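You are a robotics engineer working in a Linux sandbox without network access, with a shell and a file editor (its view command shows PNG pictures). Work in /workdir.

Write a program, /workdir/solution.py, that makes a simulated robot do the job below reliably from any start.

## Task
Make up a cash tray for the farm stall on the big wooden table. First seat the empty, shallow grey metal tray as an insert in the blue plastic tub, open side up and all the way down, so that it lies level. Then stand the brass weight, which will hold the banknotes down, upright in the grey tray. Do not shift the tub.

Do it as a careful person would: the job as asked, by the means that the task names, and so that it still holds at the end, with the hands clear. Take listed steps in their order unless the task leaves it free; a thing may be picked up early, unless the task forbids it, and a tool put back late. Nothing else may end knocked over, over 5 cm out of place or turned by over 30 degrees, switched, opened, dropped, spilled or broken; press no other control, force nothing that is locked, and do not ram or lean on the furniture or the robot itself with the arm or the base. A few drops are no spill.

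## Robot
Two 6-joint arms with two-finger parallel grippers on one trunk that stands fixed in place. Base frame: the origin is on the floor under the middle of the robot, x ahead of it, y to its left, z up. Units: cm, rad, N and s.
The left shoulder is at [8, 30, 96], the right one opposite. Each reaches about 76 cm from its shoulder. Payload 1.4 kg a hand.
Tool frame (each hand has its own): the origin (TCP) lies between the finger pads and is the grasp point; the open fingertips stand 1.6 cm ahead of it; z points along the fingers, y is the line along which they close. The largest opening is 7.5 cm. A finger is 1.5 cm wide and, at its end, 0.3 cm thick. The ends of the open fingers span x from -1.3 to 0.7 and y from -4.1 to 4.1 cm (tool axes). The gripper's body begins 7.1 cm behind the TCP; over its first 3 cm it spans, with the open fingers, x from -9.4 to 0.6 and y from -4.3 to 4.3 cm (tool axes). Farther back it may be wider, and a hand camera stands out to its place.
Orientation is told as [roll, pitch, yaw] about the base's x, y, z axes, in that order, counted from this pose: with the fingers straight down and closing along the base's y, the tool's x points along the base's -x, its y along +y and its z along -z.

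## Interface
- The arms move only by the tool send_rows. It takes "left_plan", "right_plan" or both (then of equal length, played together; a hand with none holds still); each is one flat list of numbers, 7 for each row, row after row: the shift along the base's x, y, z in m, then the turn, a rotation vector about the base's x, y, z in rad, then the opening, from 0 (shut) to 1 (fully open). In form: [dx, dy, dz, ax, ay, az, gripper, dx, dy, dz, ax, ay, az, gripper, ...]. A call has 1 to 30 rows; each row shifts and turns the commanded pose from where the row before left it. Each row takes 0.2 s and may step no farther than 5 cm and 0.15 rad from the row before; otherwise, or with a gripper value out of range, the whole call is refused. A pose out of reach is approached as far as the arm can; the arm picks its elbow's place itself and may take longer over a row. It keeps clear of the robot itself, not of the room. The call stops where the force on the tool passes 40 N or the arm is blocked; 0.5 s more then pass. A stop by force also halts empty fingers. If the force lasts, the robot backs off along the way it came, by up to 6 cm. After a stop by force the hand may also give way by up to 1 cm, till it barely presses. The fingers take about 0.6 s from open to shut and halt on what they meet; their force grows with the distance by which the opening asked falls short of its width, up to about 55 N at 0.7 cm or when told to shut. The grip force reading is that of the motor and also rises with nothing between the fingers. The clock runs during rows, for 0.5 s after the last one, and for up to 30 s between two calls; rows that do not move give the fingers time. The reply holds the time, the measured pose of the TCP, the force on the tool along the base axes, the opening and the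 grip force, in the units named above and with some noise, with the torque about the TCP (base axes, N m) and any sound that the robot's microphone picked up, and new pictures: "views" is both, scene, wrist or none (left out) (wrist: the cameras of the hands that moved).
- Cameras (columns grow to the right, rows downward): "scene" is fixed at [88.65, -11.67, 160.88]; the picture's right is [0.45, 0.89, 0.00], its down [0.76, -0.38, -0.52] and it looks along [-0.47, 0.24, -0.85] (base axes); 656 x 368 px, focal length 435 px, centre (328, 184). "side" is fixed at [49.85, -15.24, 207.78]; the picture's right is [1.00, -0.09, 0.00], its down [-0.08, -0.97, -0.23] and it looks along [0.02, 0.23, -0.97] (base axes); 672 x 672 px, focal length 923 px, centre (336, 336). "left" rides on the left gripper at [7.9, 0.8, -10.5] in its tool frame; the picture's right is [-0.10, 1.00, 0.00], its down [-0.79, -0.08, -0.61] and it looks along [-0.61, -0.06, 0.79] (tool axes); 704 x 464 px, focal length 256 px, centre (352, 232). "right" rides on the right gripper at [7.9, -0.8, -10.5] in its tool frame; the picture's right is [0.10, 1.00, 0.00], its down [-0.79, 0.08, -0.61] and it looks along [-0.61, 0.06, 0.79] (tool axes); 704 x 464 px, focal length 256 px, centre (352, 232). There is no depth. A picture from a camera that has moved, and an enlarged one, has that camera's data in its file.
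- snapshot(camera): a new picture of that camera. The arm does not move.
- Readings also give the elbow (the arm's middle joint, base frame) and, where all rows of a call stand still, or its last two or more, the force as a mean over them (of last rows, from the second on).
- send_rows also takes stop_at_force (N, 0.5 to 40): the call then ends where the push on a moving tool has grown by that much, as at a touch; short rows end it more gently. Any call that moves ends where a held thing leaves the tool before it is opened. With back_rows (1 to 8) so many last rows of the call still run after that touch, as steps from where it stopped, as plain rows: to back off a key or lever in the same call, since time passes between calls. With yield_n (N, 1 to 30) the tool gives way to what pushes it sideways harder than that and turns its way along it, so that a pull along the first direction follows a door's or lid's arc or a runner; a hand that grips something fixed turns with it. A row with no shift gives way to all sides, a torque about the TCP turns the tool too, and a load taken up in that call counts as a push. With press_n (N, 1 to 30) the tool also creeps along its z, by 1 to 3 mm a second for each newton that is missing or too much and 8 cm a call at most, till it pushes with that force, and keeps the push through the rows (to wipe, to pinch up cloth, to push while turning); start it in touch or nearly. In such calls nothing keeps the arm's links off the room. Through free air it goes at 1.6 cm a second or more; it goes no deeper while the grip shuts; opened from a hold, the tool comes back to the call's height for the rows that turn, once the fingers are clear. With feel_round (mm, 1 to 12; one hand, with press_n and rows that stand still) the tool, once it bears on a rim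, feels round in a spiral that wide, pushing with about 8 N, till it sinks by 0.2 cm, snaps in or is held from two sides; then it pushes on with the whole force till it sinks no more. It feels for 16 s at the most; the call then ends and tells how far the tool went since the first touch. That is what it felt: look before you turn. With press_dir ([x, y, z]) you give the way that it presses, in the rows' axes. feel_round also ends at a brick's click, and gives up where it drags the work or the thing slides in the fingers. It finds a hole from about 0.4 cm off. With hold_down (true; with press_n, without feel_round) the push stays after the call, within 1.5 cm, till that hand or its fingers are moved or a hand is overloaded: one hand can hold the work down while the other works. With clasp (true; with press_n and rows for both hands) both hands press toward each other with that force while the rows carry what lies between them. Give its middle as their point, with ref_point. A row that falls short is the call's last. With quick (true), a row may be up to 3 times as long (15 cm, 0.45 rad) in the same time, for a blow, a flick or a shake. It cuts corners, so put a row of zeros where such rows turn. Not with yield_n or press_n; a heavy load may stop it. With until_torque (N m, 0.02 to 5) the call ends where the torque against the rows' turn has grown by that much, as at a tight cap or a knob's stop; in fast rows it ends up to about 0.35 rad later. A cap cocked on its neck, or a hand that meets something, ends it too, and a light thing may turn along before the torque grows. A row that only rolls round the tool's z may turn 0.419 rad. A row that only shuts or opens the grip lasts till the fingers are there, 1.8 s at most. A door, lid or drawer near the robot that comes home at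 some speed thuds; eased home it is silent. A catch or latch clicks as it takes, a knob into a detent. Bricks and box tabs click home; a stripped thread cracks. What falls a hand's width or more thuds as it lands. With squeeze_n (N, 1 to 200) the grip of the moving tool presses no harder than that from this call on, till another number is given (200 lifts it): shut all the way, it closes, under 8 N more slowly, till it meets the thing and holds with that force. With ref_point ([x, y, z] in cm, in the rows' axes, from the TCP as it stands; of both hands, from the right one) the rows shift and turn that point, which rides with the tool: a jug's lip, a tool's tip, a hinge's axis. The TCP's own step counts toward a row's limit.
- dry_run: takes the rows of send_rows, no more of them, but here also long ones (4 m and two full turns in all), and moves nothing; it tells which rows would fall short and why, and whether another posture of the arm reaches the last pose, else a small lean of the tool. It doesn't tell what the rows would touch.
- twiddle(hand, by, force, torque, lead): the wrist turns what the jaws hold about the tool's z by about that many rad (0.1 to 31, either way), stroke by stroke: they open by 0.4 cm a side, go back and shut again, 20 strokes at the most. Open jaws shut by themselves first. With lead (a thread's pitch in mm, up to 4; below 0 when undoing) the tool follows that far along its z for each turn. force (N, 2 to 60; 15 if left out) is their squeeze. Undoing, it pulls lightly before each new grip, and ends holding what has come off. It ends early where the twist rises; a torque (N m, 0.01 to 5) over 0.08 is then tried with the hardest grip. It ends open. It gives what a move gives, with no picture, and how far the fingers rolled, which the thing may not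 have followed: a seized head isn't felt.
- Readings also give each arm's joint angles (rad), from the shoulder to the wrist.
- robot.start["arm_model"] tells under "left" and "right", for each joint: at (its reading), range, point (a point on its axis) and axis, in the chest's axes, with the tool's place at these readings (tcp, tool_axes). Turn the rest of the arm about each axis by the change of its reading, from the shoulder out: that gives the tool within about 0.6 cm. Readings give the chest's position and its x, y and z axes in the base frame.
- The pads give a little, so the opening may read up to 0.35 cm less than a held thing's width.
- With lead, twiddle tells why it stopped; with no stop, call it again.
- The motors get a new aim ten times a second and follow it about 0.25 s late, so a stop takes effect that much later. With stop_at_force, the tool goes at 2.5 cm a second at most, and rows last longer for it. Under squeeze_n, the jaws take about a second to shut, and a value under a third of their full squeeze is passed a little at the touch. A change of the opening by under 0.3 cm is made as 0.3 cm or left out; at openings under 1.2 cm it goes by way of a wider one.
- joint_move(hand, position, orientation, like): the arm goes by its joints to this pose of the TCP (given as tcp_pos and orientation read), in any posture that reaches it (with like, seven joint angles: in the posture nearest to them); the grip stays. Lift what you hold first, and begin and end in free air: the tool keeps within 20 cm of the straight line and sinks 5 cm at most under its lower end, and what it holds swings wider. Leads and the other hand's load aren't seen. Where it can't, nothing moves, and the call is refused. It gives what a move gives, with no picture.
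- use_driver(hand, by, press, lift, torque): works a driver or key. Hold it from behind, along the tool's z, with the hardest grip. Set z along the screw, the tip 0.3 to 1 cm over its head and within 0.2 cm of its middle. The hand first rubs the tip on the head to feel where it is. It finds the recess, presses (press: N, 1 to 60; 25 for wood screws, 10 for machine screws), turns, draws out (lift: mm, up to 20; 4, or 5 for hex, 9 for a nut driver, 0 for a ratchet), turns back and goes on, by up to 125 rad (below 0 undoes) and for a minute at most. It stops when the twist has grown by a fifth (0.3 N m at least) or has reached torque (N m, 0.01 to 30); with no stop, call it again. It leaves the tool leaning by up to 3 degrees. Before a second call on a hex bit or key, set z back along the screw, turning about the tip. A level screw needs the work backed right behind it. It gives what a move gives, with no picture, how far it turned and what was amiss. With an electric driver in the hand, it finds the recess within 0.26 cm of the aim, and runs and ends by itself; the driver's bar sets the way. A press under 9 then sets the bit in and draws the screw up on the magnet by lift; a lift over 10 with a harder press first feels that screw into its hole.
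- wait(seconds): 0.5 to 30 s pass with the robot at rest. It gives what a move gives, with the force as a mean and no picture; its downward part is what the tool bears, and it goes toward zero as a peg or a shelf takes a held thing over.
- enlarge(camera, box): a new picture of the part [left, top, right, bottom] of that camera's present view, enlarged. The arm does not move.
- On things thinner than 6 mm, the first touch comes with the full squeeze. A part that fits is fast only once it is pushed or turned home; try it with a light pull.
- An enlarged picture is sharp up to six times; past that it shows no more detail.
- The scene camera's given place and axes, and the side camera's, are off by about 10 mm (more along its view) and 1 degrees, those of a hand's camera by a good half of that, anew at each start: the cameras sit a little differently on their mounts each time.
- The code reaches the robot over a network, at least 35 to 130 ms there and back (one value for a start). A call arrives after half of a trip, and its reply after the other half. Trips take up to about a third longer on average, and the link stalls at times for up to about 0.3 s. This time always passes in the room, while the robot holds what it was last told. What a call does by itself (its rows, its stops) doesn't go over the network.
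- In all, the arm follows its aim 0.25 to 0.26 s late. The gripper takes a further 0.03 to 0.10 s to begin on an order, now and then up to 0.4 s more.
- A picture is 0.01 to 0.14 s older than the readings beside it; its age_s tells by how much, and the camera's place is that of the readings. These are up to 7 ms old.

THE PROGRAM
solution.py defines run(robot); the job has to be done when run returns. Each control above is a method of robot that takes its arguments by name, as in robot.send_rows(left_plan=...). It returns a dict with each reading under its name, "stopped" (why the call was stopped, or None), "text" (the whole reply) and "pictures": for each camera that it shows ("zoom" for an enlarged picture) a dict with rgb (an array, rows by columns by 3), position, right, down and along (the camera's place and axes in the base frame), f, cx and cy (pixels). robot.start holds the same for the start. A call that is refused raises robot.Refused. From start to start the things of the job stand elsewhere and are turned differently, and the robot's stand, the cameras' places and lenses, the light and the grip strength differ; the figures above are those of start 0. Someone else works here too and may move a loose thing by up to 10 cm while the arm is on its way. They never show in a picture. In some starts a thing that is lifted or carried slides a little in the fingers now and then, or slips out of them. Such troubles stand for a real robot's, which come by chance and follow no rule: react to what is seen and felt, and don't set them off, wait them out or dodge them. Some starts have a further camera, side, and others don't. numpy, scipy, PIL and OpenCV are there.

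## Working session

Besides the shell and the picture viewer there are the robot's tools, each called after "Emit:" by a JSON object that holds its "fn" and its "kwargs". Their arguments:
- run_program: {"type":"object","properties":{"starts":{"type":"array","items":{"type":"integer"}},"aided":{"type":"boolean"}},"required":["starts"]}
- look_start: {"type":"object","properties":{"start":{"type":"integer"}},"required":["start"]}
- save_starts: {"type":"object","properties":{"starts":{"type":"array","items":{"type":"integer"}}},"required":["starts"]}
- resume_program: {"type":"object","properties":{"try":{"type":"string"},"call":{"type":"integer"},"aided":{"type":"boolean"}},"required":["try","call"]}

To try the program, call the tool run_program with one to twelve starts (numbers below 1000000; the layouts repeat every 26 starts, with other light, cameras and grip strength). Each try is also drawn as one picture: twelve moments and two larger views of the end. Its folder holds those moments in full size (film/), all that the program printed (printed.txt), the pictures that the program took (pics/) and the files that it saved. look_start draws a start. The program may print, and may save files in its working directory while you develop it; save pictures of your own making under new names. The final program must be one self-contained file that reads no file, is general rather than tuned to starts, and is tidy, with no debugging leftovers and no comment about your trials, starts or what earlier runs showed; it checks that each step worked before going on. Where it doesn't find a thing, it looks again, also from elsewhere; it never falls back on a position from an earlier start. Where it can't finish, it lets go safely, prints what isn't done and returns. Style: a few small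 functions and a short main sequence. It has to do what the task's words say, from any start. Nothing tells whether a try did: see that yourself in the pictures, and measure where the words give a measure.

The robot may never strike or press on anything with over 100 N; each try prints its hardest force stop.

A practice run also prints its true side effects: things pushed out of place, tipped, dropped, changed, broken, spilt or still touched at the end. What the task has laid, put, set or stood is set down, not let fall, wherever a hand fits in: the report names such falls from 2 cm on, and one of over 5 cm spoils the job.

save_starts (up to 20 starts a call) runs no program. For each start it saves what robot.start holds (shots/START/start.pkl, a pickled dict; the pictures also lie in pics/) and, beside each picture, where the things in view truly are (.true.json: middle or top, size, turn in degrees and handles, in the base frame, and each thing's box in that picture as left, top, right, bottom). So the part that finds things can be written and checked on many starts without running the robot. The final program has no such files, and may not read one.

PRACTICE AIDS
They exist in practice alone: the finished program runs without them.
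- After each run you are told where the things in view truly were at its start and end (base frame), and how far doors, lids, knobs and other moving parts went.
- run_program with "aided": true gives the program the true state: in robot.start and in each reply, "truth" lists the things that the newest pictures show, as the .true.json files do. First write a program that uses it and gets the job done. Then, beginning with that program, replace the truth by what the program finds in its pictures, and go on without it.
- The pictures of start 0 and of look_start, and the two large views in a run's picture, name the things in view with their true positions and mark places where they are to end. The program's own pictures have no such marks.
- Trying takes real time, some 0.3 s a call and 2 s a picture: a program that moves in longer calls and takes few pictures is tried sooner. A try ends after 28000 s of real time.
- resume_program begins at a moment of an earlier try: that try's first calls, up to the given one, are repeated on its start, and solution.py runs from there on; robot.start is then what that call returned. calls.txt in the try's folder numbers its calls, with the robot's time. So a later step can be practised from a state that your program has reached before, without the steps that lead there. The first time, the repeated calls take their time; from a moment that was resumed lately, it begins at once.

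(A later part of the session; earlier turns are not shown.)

```bash
cd /workdir; sed -n 720,1120p dev/core.py
```

```text
    def take_stock(self):
        """With the free hands out of the way, find all that is not held, and where the table is bare."""
        for arm in self.arms:
            if not arm.held:
                arm.park()
        views = self.fixed_views()
        for name in SHAPES:
            if not (self.busy and self.busy.held.name == name):
                self.find(name, views)
        if not self.busy:
            wooden = [(abs(view.top_view(0)) < [0.1, 0.14, 0.5]).all(2) for view in views]
            covered = [self.covered(thing, 2.5) for thing in self.things.values()]
            self.bare = cv2.medianBlur(np.any(wooden + covered, axis=0).astype(np.uint8), 5)

    @staticmethod
    def covered(thing, margin):
        """The cells of GRID within the margin of a thing."""
        points = apply(np.linalg.inv(thing.pose), GRID) * [1, 1, 0] + (9 if thing.name in FLOOR else 1) * UP
        return depth_inside(thing.name, points) > -margin

    def calibrate(self):
        """Make the fixed cameras agree with each other and with things that stand on a level table."""
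        things = list(self.things.values())
        views = [view for thing in things for view in self.fixed_views(thing.pose[:3, 3] + 2 * UP)]
        for camera in self.cameras.values():
            camera.sigma = FIXED_CAMERA
        for thing in things:
            thing.sigma = RESTING * [5, 5, 1, 1, 1, 1]
        refine(views, things, 16)
        for belief in things + list(self.cameras.values()):
            belief.sigma = RESTING if belief.name else FIRM
        self.tub_home = self.things["tub"].pose

    def look(self, arm, name):
        """Correct a thing, its neighbours and the hand from new pictures, and check that none is far from its place."""
        thing = self.things[name]
        expected = arm.pose @ thing.grasp if arm.held else thing.pose
        views = self.fixed_views(expected[:3, 3] + UP) + [self.hand_view(arm)]
        if arm.held:
            thing.pose = arm.pose @ thing.grasp
        before = {t: t.pose for t in self.things.values() if np.linalg.norm(gap(t.pose, thing.pose)[:2]) < 28}
        hand = views[-1].carrier
        thing.parent = hand if arm.held else None
        support = refine(views, list(before), 20)
        for other, pose in before.items():
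            sure, points = sureness(support, other, views)
            if other is arm.held:
                shift = gap(np.linalg.inv(hand.pose) @ other.pose, other.grasp)[:3]
            else:
                shift = gap(other.pose, pose)[:2]
            if points > 25 and sure < (0.42 if other is thing else 0.32) or np.linalg.norm(shift) > 1.5:
                other.pose = pose
                if other is arm.held:
                    raise Trouble(f"the {name} is not seen in the fingers")
                if other is thing or other.name in FLOOR and np.linalg.norm(gap(pose, thing.pose)[:2]) < 8:
                    raise Moved(f"the {other.name} is not where it was")
        arm.learn(hand.pose)
        if arm.held:
            thing.grasp, thing.sigma = np.linalg.inv(arm.pose) @ thing.pose, HELD[name]

    def free_spots(self, name):
        """Poses on bare table, clear of its edge and of the other things, where a thing can be put down."""
        covered = [self.covered(thing, 1.5) for thing in self.things.values() if thing.name != name]
        taken = np.any([self.bare == 0] + covered, axis=0)
        front = min(apply(thing.pose, thing.parts[0])[:, 0].min() for thing in self.things.values()) + 3
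        spots, handy = [], (abs(GRID[..., 1]) < 40) & (GRID[..., 0] > front) & (GRID[..., 0] < 66)
        yaws, margin = ([0.0], 3.0) if name == "weight" else (np.arange(0, 180, 20) * DEG, 1.0)
        for yaw in yaws:
            free = handy & (cv2.filter2D(taken.astype(np.float32), -1, footprint(name, yaw, margin)) < 0.5)
            spots += [frame(point, turn(yaw * UP)) for point in GRID[::4, ::6][free[::4, ::6]]]
        return spots

    def in_place(self, name):
        """Whether a thing stands level on the floor of the one that it goes in."""
        holder = self.things[GOES_IN[name]]
        pose = np.linalg.inv(holder.pose) @ self.things[name].pose
        inside = depth_inside(holder.name, apply(pose, ring(*SHAPES[name][0][1]))).min() > -0.3
        return inside and abs(pose[2, 3] - FLOOR[holder.name]) < 0.45 and pose[2, 2] > np.cos(4 * DEG)


# ---------------------------------------------------------------- planning

# Grasps are tool poses in a thing's frame. Each may be used in several ways, as the thing's symmetry allows.
Grasps = namedtuple("Grasps", "tools ways costs")
Plan = namedtuple("Plan", "arm take rest")


def ways_to_use(name, tool):
    """The weight may face anywhere. The tray may face either way, and be left tipped up about the pinched wall."""
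    if name != "tray":
        return [(frame(axes=turn(yaw * UP)), 0) for yaw in np.arange(0, 360, 12 if name == "weight" else 360) * DEG]
    pivot = tool[:3, 3]
    hinge = np.cross(UP, tool[:3, 1]) * np.sign(pivot @ tool[:3, 1])
    return [(frame(axes=turn(end * UP)) @ frame(pivot, turn(hinge * tip * DEG)) @ frame(-pivot), (tip / 7) ** 2)
            for end in (0, np.pi) for tip in (0, 5, 10, 15)]


def make_grasps(name, choices):
    uses = [ways_to_use(name, tool) for tool, _ in choices]
    return Grasps(np.array([tool for tool, _ in choices]), np.array([[way for way, _ in use] for use in uses]),
                  np.array([[cost + extra for _, extra in use] for use, (_, cost) in zip(uses, choices)]))


def wall_pinches(facing, half, alongs, tips, flare=0.0):
    """Grasps, with their costs, of a wall that stands `half` from the middle; `tips` is the fingertips' height."""
    for along, side, lean in itertools.product(alongs, (1, -1), np.arange(0, 51, 5) * DEG):
        yaw, height = (facing - side * 90) * DEG, tips + 1.6 * np.cos(lean) + 0.6 * np.sin(lean)
        place = half * turn(facing * DEG * UP)[:, 0] + along * tool_axes(yaw, 0)[:, 0] + height * UP
        yield frame(place, tool_axes(yaw, lean, -side * flare)), 1.2 * lean ** 2 + 0.12 * along ** 2


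GRASPS = {
    "tub": make_grasps("tub", [
        pinch for facing, half in ((0, 9.75), (90, 6.75), (180, 9.75), (270, 6.75))
        for pinch in wall_pinches(facing, half, (0, 2.5), 3.2, 12 * DEG)]),
    "tray": make_grasps("tray", [*wall_pinches(0, 7.35, (0, 2.5), 0.5), *wall_pinches(90, 5.35, (0, 2.5, 4.5), 0.5)]),
    "weight": make_grasps("weight", [
        (frame(height * UP, tool_axes(0, lean)), 0.8 * (lean - 20 * DEG) ** 2 + height - 2.4)
        for height, leans in ((2.4, (15, 51)), (3.0, (15, 56)), (5.4, (55, 66)))
        for lean in np.arange(*leans, 5) * DEG]),
    "lying weight": make_grasps("weight", [
        (frame(2.1 * UP, tool_axes(0, lean + end * 90 * DEG)) @ frame(-short * UP), lean ** 2 + 2 * short)
        for end in (1, -1) for lean in np.arange(-32, 51, 8) * DEG for short in (0, 0.7)]),
}


def opening_at(world, name, pose, taking=False):
    """The fingers open less inside the tub and for a lying weight."""
    if over(world.things["tub"], pose) or lying(pose):
        return JAWS[name].narrow if taking else JAWS[name].parting
    return JAWS[name].wide


def effort(world, arm, name, grasps, pose, taking):
    """For each grasp, the least cost of taking or leaving a thing at this pose, and the way to do so."""
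    tools, opening = pose @ grasps.ways @ grasps.tools[:, None], opening_at(world, name, pose, taking)
    foot = world.things[name].foot(pose)
    low, high = (arm.margin(arm.as_read(raised(tools, height))) for height in (0, CARRY - foot))
    margin = np.minimum(low, high)
    if taking:  # the thing is level, and may be drawn in a little as it rises
        fit = (low > 0.4) & (high > -1.2) & (grasps.ways[..., 2, 2] > np.cos(DEG))
    else:
        fit = margin > 0.4
    fit &= apply(tools, box((-0.8, 0.6), (-opening / 2, opening / 2), [1.6]))[..., 2].min(-1) > foot + 0.2
    cost = np.where(fit, grasps.costs + 0.3 * np.maximum(3.5 - margin, 0) ** 2 - 0.02 * np.minimum(margin, 10), np.inf)
    skin = hand_skin(opening)
    points = apply(tools[fit], skin)
    room = [distance_to(thing, points).min(1) for thing in world.things.values() if thing.name != name]
    room = np.min(room + [(points[..., 2] - TABLE - 0.3)[:, skin[:, 2] < -3].min(1)], axis=0)
    cost[fit] += np.where(room > 0.15, 0.25 / np.maximum(room, 0.15) ** 2, np.inf)
    for snag in world.snags:
        cost += 3 * (np.linalg.norm(apply(tools, CAMERA[None])[..., 0, :2] - snag, axis=-1) < 3.5)
    return cost.min(1), grasps.ways[np.arange(len(cost)), cost.argmin(1)]


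def goals(world, name):
    """Where in its holder a thing may be let go, with a cost for being off the middle or off the floor."""
    holder = world.things[GOES_IN[name]]
    if name == "tray":
        places = [(x, 0, z, 4 * z ** 2) for x in (-0.7, 0.7) for z in (0, 1, 1.7)]
    else:
        places = [(x, y, 0, 0.05 * x * x + 0.2 * y * y) for x in (-3, -1.5, 0, 1.5, 3) for y in (-1.2, 0, 1.2)]
    return [(holder.pose @ frame([x, y, z + FLOOR[holder.name]]), cost) for x, y, z, cost in places]


def finishing(world, name, grasps, ends):
    """For each arm and grasp, the least cost of leaving a thing at one of these ends."""
    return {arm: np.min([effort(world, arm, name, grasps, end, False)[0] + cost for end, cost in ends], axis=0)
            for arm in world.arms}


def stopovers(world, name, grasps, spots, finish):
    """The spots where a thing may be grasped anew, with the cost of going on from there."""
    for spot in spots:
        cost = min((effort(world, arm, name, grasps, spot, True)[0] + finish[arm]).min() for arm in world.arms)
        if cost < np.inf:
            yield spot, cost + 2.5


def stage(world, name):
    """The grasps, ends and stopover spots for a thing. A lying weight is first to be left so that it tips upright."""
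    grasps, ends, spots = GRASPS[name], goals(world, name), world.free_spots(name)
    if not lying(world.things[name].pose):
        return grasps, ends, spots
    spots = spots[::len(spots) // 40 + 1]
    upright = stopovers(world, name, grasps, spots, finishing(world, name, grasps, ends))
    ends = [(pose, cost) for spot, cost in upright for pose in tipped(spot, 25 * DEG)]
    if not ends:
        raise Trouble("there is no room to stand the weight up")
    return GRASPS["lying weight"], ends, [pose for spot in spots for pose in tipped(spot, 90 * DEG)]


def cheapest(options, name):
    cost, plan = min(options, key=itemgetter(0))
    if cost == np.inf:
        raise Trouble(f"no grasp brings the {name} to its place")
    return plan


def plan_move(world, name):
    """The best next move for a thing, held or not: straight to its end, or else to a stopover."""
    thing, (all_grasps, ends, spots) = world.things[name], stage(world, name)
    if world.busy:
        grasps = make_grasps(name, [(np.linalg.inv(thing.grasp), 0)])
        takes = {world.busy: (np.zeros(1), np.eye(4)[None])}
    else:
        grasps = all_grasps
        takes = {arm: effort(world, arm, name, grasps, thing.pose, True) for arm in world.arms}

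    def options(targets):
        for (arm, (taking, takes_by)), (target, cost) in itertools.product(takes.items(), targets):
            leaving, leaves_by = effort(world, arm, name, grasps, target, False)
            i = (taking + leaving).argmin()
            rest = np.linalg.inv(world.things[GOES_IN[name]].pose) @ target @ leaves_by[i]
            yield taking[i] + leaving[i] + cost, Plan(arm, takes_by[i] @ grasps.tools[i], rest)

    found, finish = list(options(ends)), finishing(world, name, all_grasps, ends)
    if min(cost for cost, _ in found) > min(costs.min() for costs in finish.values()) + 4:
        found += options(stopovers(world, name, all_grasps, spots, finish))
    return cheapest(found, name)


def plan_slide(world, home):
    """The best grasp for sliding the tub to this pose."""
    grasps, options = GRASPS["tub"], []
    for arm in world.arms:
        costs = sum(effort(world, arm, "tub", grasps, pose, True)[0] for pose in (world.things["tub"].pose, home))
        options.append((costs.min(), Plan(arm, grasps.tools[costs.argmin()], home)))
    return cheapest(options, "tub")


# ---------------------------------------------------------------- the job

def seize(world, name, plan):
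    """Come down on a thing in stages and grip it."""
    arm, thing = plan.arm, world.things[name]
    for other in world.arms:
        if other is not arm:
            other.park()
    arm.opening = opening_at(world, name, thing.pose, taking=True)
    arm.travel(raised(thing.pose @ plan.take, HOVER[name][0]))
    for height in HOVER[name][1:] + (0, 0):
        world.look(arm, name)
        arm.move(raised(thing.pose @ plan.take, height))
    if np.linalg.norm(gap(arm.pose, thing.pose @ plan.take)[:3]) > 0.9:
        raise Trouble(f"the fingers did not get down to the {name}")
    arm.grip(0)
    if not JAWS[name].least < arm.width < JAWS[name].most:
        raise Trouble(f"the fingers missed the {name}")


def pick(world, name, plan):
    """Grip a thing, lift it level, and check that it is still held as it was taken."""
    seize(world, name, plan)
    arm, thing, start = plan.arm, world.things[name], plan.arm.pose
    arm.held, arm.origin = thing, thing.pose
    thing.sigma, thing.grasp = TAKEN[name], np.linalg.inv(start) @ thing.pose
    arm.move(raised(start, 1.0), rounds=6)
    arm.move(raised(start, 3.5))
    world.look(arm, name)
    arm.carry(thing.lifted(arm.origin))
    world.look(arm, name)
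    if np.linalg.norm(gap(np.linalg.inv(thing.grasp), plan.take)[:3]) > 1.25:
        raise Slipped(f"the {name} has slid in the fingers")


def in_line(thing, pose, slack):
    """Whether every part of a thing is close to where it would be at this pose."""
    miss = apply(thing.pose, thing.parts[0]) - apply(pose, thing.parts[0])
    return np.linalg.norm(miss[:, :2], axis=1).max() < 0.35 + slack and abs(miss[:, 2]).max() < 0.5 + slack


def put(world, name, plan):
    """Bring the held thing in line over its place, lower it in stages and let go."""
    arm, thing, holder = plan.arm, world.things[name], world.things[GOES_IN[name]]
    foot = thing.foot(holder.pose @ plan.rest)
    for height in np.maximum(np.array([CARRY, TABLE + 6.1, TABLE + 3.5, TABLE + 1.7]) - foot, 0.3):
        for _ in range(4):
            arm.carry(raised(holder.pose @ plan.rest, height), pace=2.0 if height > 6 else 1.0)
            world.look(arm, name)
            if in_line(thing, raised(holder.pose @ plan.rest, height), slack=0.1 * height):
                break
        else:
            raise Trouble(f"the {name} does not come in line with its place")
    rest = holder.pose @ plan.rest
    floor = world.floor(name, rest)
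    arm.set_down(rest, opening_at(world, name, rest), supported=foot < floor + 0.5)
    thing.pose, thing.sigma = rest if lying(rest) else standing(rest, floor), LOOSE
    world.look(arm, name)
    world.level(name)


def put_back(world):
    arm = world.busy
    if arm:
        arm.carry_back()
        arm.set_down(arm.origin, opening_at(world, arm.held.name, arm.origin))


def recover(world, name, mishap):
    """Get back to a known state. A held thing is put back, unless only its holder has moved."""
    print(f"{mishap}; looking again")
    if not isinstance(mishap, (Moved, Slipped)):
        world.snags += [apply(arm.pose, CAMERA)[0, :2] for arm in world.arms]
    if world.busy and isinstance(mishap, Moved):
        world.busy.carry_back()
    else:
        put_back(world)
    before = world.things["tub"].pose
    world.take_stock()
    if isinstance(mishap, Moved) and np.linalg.norm(gap(world.things["tub"].pose, before)[:2]) > 1.5:
        world.tub_home = world.things["tub"].pose  # it stays where someone else has put it
    if not world.busy:
        world.examine(name)


def bring(world, name):
    """Get a thing into its holder, in as many moves and attempts as it takes."""
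    mishap, owed = None, 0  # a thing that falls into its place is owed some attempts to set it down properly
    for _ in range(16):
        try:
            if mishap:
                recover(world, name, mishap)
            if not world.busy:
                if world.in_place(name) and owed <= 0:
                    return
                pick(world, name, plan_move(world, name))
            put(world, name, plan_move(world, name))
            mishap, owed = None, 0
        except Trouble as trouble:
            mishap, owed = trouble, 3 if isinstance(trouble, Slipped) else owed - 1
    raise Trouble(f"the {name} could not be set in the {GOES_IN[name]} ({mishap})")


def restore_tub(world):
    """If the tub has been knocked aside, pinch its wall and slide it back."""
    homes = [world.tub_home @ frame(axes=turn(end * UP)) for end in (0, np.pi)]
    for _ in range(3):
        tub = world.things["tub"]
        home = max(homes, key=lambda pose: pose[:3, 0] @ tub.pose[:3, 0])
        if in_line(tub, home, slack=0.8):
            return
        try:
            plan = plan_slide(world, home)
            seize(world, "tub", plan)
            plan.arm.move(home @ np.linalg.inv(tub.pose) @ plan.arm.pose, pace=0.5, rounds=4)
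        except Trouble as trouble:
            print(f"{trouble}; looking again")
        world.take_stock()
    print("the tub was knocked aside and may not be quite back in its place")


def clear_hands(world):
    for step in [partial(put_back, world)] + [arm.park for arm in world.arms]:
        try:
            step()
        except (Trouble, world.robot.Refused) as trouble:
            print(f"while clearing the hands: {trouble}")


def run(robot):
    world, to_do = World(robot), dict(GOES_IN)
    try:
        world.take_stock()
        world.calibrate()
        for arm in world.arms:
            world.acquaint(arm)
        for name in GOES_IN:
            bring(world, name)
            restore_tub(world)
            bring(world, name)  # in case sliding the tub has upset it
            print(f"the {name} is in the {to_do.pop(name)}")
    except (Trouble, robot.Refused) as trouble:
        print(f"{trouble}; not done:", ", ".join(f"the {name} in the {holder}" for name, holder in to_do.items()))
    clear_hands(world)
```

```bash
cd /workdir; cat dev/mk.sh; cat dev/debug.py; cat dev/extra.py; cat dev/resume.py; cat dev/exp1.py; cat dev/sum.sh; cat solution.py
```

```text
cd /workdir; cat dev/core.py dev/debug.py > solution.py; python3 -m py_compile solution.py


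# ================================================================ practice wrapper
import pickle, time, copy, traceback
_F=open('out.txt','w')
def OUT(*a): print(*a,file=_F,flush=True)
_NAMES={'tray':('nut catch tray',1.0,90),'weight':('500 gram weight',2.95,0),'tub':('blue tray',0.4,0)}
_LOG=[]; _LOOKS=[]; _TRUE={}; _CLOCK=[0]
def _pack(r):
    r=dict(r)
    if r.get('pictures'): r['pictures']={k:dict(p,rgb=cv2.imencode('.png',np.ascontiguousarray(p['rgb']))[1]) for k,p in r['pictures'].items()}
    return r
class _Rec:
    def __init__(s,robot): s.robot=robot; s.start=robot.start; s.Refused=robot.Refused; s.note(s.start)
    def note(s,r):
        for t in r.get('truth') or []: _TRUE[t['name']]=t
        if 'clock' in r: _CLOCK[0]=r['clock']
    def __getattr__(s,k):
        def f(**kw):
            r=getattr(s.robot,k)(**kw); _LOG.append((k,kw,_pack(r))); s.note(r)
            if r.get('stopped'): OUT('   STOPPED',r['stopped'])
            return r
        return f
def _v(x,n=2): return '['+' '.join(f'{v:.{n}f}' for v in x)+']'
def _g(a,b):
    g=gap(a,b); return _v(g[:3])+_v(g[3:]/DEG,1)
def _th(t):
    s=f'{t.name} {_v(t.pose[:3,3])} yaw {np.degrees(np.arctan2(t.pose[1,0],t.pose[0,0])):.1f} tilt {np.degrees(np.arccos(min(1,t.pose[2,2]))):.1f}'
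    k,h,dy=_NAMES[t.name]
    if k in _TRUE:
        T=_TRUE[k]; c=np.array(T.get('centre',T.get('top')))
        s+=f" | err {_v(t.pose[:3,3]+h*t.pose[:3,2]-c)} yaw {(np.degrees(np.arctan2(t.pose[1,0],t.pose[0,0]))-T['yaw']-dy+90)%180-90:.1f} T tilt {T.get('tilt')}"
    return s
def _state(w):
    return dict(things={n:dict(pose=t.pose,sigma=t.sigma,grasp=t.grasp) for n,t in w.things.items()},cams={n:c.pose for n,c in w.cameras.items()},
        arms=[{k:(v.name if k=='held' and v else v) for k,v in a.__dict__.items() if k!='robot'} for a in w.arms])
_last={}
_refine=refine
def refine(views,things,*a):
    s=_refine(views,things,*a); _last.update(views=views,things=things,support=s,poses={t:t.pose for t in things}); return s
def _overlay(name):
    ims=[]
    pics=[p for k,kw,r in _LOG[-8:] for p in (r.get('pictures') or {}).values()][-len(_last['views']):]
    for v,p in zip(_last['views'],pics):
        im=cv2.imdecode(p['rgb'],1).copy()
        if im.shape[:2]!=v.free.shape: continue
        im[v.free==0]=im[v.free==0]//3*2
        for t in _last['things']:
            keep=t.pose; t.pose=_last['poses'][t]; pts=outline(v,t,_last['things'])[0]
            if len(pts):
                for q in v.project(apply(t.pose,pts))[0]: cv2.circle(im,(int(q[0]*4),int(q[1]*4)),5,(255,0,255) if t.name!='tub' else (255,255,0),-1,cv2.LINE_AA,2)
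            t.pose=keep
        ims.append(cv2.resize(im,(im.shape[1]*464//im.shape[0],464),interpolation=cv2.INTER_AREA))
    if ims: cv2.imwrite(name,np.hstack(ims)[...,::-1],[cv2.IMWRITE_JPEG_QUALITY,88])
def _sure():
    return ' '.join(f"{t.name}:"+'/'.join(f"{sureness(_last['support'],t,[v])[0]:.2f}" for v in _last['views'])+f"={sureness(_last['support'],t,_last['views'])[0]:.2f}" for t in _last['things'])
_look=World.look
def _look2(w,arm,name,*a,**k):
    n=len(_LOOKS); _LOOKS.append((len(_LOG),_state(w),arm.name,name,a,k)); before=arm.pose; t0=time.process_time()
    try: return _look(w,arm,name,*a,**k)
    finally:
        OUT(f' LOOK {n} call {len(_LOG)} t={_CLOCK[0]} cpu {time.process_time()-t0:.1f} {arm.name} {_sure()} hand+{_g(arm.pose,before)} w={arm.width}')
        for t in _last['things']:
            if t.name==name or t.name==GOES_IN.get(name): OUT('     ',_th(t))
        if arm.held: OUT('      grasp',_g(np.linalg.inv(arm.held.grasp),_last.get('take',np.eye(4))))
        _overlay(f'look{n:02d}.jpg')
World.look=_look2
_survey=World.survey
def _survey2(w,arm,y):
    r=_survey(w,arm,y); OUT(f' SURVEY {arm.name} {y} mount {_g(arm.mount,arm.given_mount)} hand {_g(arm.pose,arm.read)} {_sure()}'); _overlay(f'survey_{arm.name}_{len(_LOG)}.jpg'); return r
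World.survey=_survey2
_find=World.find
def _find2(w,name,v):
    _find(w,name,v); OUT('FIND call',len(_LOG),_th(w.things[name]))
World.find=_find2
_exa=World.examine
def _exa2(w,name):
    t0=time.process_time(); _exa(w,name); t=w.things[name]; OUT('EXAMINE call',len(_LOG),_th(t),'axis',_v(t.pose[:3,2]),f'cpu {time.process_time()-t0:.1f}')
World.examine=_exa2
_cal=World.calibrate
def _cal2(w):
    _cal(w); OUT('CAL',_sure())
    for t in w.things.values(): OUT('     ',_th(t))
World.calibrate=_cal2
_move=Arm.move
def _move2(a,pose,*x,**k):
    n=len(_LOG); _move(a,pose,*x,**k)
    OUT(f'   move {a.name} z={pose[2,3]:.1f} calls {len(_LOG)-n} err {_g(a.pose,pose)} lead {_g(a.aim,a.read)} m {a.margin(a.aim):.1f}')
Arm.move=_move2
_grip=Arm.grip
def _grip2(a,o,*x):
    p=a.pose; _grip(a,o,*x); OUT(f'   grip {o} -> {a.width} drift {_g(a.pose,p)} at z={a.pose[2,3]:.2f}')
Arm.grip=_grip2
_plan=plan_move
def plan_move(w,name):
    t0=time.process_time(); p=_plan(w,name); _last['take']=p.take if not w.busy else _last.get('take')
    a=p.arm; d=lambda T:f"r={a.polar(T)[1]:.1f} yaw,lean,tilt={_v(a.polar(T)[3:]/DEG,0)} m={a.margin(a.as_read(T)):.1f}"
    rest=w.things[GOES_IN[name]].pose@p.rest
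    OUT(f'PLAN {name} call {len(_LOG)} {a.name} tcp {_v(p.take[:3,3],1)} {d(w.things[name].pose@p.take)} -> rest {_v(p.rest[:3,3],1)} tip {np.degrees(np.arccos(min(1,p.rest[2,2]))):.0f} cpu {time.process_time()-t0:.1f}'+(' '+d(rest@p.take) if w.busy else ''))
    return p
_ps=plan_slide
def plan_slide(w,home):
    p=_ps(w,home); T=w.things['tub'].pose@p.take; a=p.arm
    OUT(f"PLAN tub call {len(_LOG)} {a.name} by {_g(home,w.things['tub'].pose)} tcp {_v(p.take[:3,3],1)} r={a.polar(T)[1]:.1f} yaw,lean,tilt={_v(a.polar(T)[3:]/DEG,0)} m={a.margin(a.as_read(T)):.1f}"); return p
_print=print
def print(*a,**k):
    _print(*a,**k)
    if 'file' not in k: OUT('PRINT',*a)
_run=run
def run(robot):
    try: _run(_Rec(robot))
    except Exception: OUT(traceback.format_exc()); raise
    finally:
        OUT('END clock',_CLOCK[0],'calls',len(_LOG)); pickle.dump((_pack(robot.start),_LOG,_LOOKS),open('log.pkl','wb'))

# fault injection: (distance from the tub's middle, height of the foot, tilt, direction of tilt)
_MODES={(112,33):dict(tray=(9,8,0,0),weight=(0,8,0,0)),
        (78,100):dict(tray=(5,8,0,0),weight=(7.5,8,0,0)),
        (106,51):dict(tray=(12,8,0,0),weight=(0,7,25,90)),
        (144,39):dict(tray=(7,8,0,0),weight=(20,5,30,90)),
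        (142,20):dict(tray=(3,8,0,0),weight=(20,5,30,180)),
        (88,-24):dict(tray=(10,8,0,0),weight=(10,8,0,0))}
_MODE={}
_put=put
def put(w,name,plan):
    if name not in _MODE: return _put(w,name,plan)
    D,h,tilt,way=_MODE.pop(name); arm=plan.arm; tub=w.things['tub'].pose
    a=arm.polar(arm.pose); b=arm.polar(raised(w.things[GOES_IN[name]].pose@plan.rest,7.5)@np.linalg.inv(arm.held.grasp))
    for s in np.linspace(0,1,100):
        T=arm.from_polar(*(a+(b-a)*s))@arm.held.grasp
        if np.linalg.norm(gap(T,tub)[:2])<=D: break
    arm.carry(T,2.0)
    axis=turn(way*DEG*UP)@arm.pose[:3,1]
    T=frame([*T[:2,3],TABLE+h],turn(axis*tilt*DEG)@T[:3,:3])
    if tilt: arm.carry(T,1.0)
    arm.held=None; arm.grip(FULLY_OPEN); arm.move(raised(arm.pose,2.5),rounds=1); arm.opening=0.0
    OUT('INJECT',name,T[:3,3].round(1))
    raise Slipped(f'the {name} was dropped for practice')
_run1=_run
def _run(robot):
    p=robot.start['pictures']['scene']['position']
    for k,m in _MODES.items():
        if abs(k[0]-p[0])<1.1 and abs(k[1]-p[1])<1.1: _MODE.update(m)
    OUT('MODE',_MODE)
    _run1(robot)

def _unpack(r):
    r=dict(r)
    if r.get('pictures'): r['pictures']={k:dict(p,rgb=cv2.imdecode(p['rgb'],1)) for k,p in r['pictures'].items()}
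    return r
def _resumed(robot,path,n):
    st,log,looks=pickle.load(open(f'/workdir/runs/{path}/log.pkl','rb'))
    robot.start=_unpack(st); w=World(robot); S=looks[n][1]
    w.cameras={n:Belief(p,FIRM) for n,p in S['cams'].items()}
    r=robot.wait(seconds=0.5)
    for A,d in zip(w.arms,S['arms']):
        A.__dict__.update({k:d[k] for k in('shift','twist','seen_at','mount','given_mount')}); A.note(r); A.aim=A.read; A.opening=A.width
    return w
def _peek(w,arm,label):
    w.robot.snapshot(camera='scene'); T=_TRUE['500 gram weight']
    OUT(f"   PEEK {label} centre {T['centre']} tilt {T.get('tilt')} tcp {_v(arm.pose[:3,3])} width {arm.width} force {_LOG[-2][2].get(arm.name+'_finger_force')}")

def _run(robot):
    w=_resumed(robot,'015_start62',12)
    w.take_stock(); w.examine('tray')
    w.tub_home=frame([57.09,6.35,80],turn(23.7*DEG*UP))
    try:
        bring(w,'tray'); restore_tub(w); bring(w,'tray')
        OUT('TUB',_th(w.things['tub']),_TRUE['blue tray'])
        bring(w,'weight')
        w.tub_home=frame([57.09-2,6.35+2.5,80],turn(13.7*DEG*UP))
        restore_tub(w); bring(w,'weight')
        OUT('TUB',_th(w.things['tub']),_TRUE['blue tray'])
    except Trouble as e: OUT('TROUBLE',e)
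    clear_hands(w)
for d in "$@"; do echo "== $d"; grep -E "PLAN|PRINT|grip|Trace|Error|END" $d/out.txt | cut -c1-150; done
import numpy as np
def run(robot):
    def go(label,d,rot=(0,0,0),n=1):
        r=robot.send_rows(left_plan=[float(x) for x in [*(np.array(d)/100/n),*(np.radians(rot)/n),0]]*n)
        print(label,d,n,'->',r['left_tcp_pos'],r['left_joint angles'][1:5],r['left_force'],(r['stopped'] or '')[:55]); return r
    for k in range(3): go('still',(0,0,0),n=8)
    for k in range(10): go('up',(0,0,0.3))
    r=robot.snapshot(camera='scene'); robot.snapshot(camera='left'); robot.snapshot(camera='side')
    go('up long',(0,0,5),n=8)
    for k in range(5): go('up',(0,0,0.5))
    go('down',(0,0,-6),n=8)
    go('swing',(8,10,0),(0,0,12),n=10)
    go('up long',(0,0,3),n=6)
    for k in range(10): go('up',(0,0,0.4))
```

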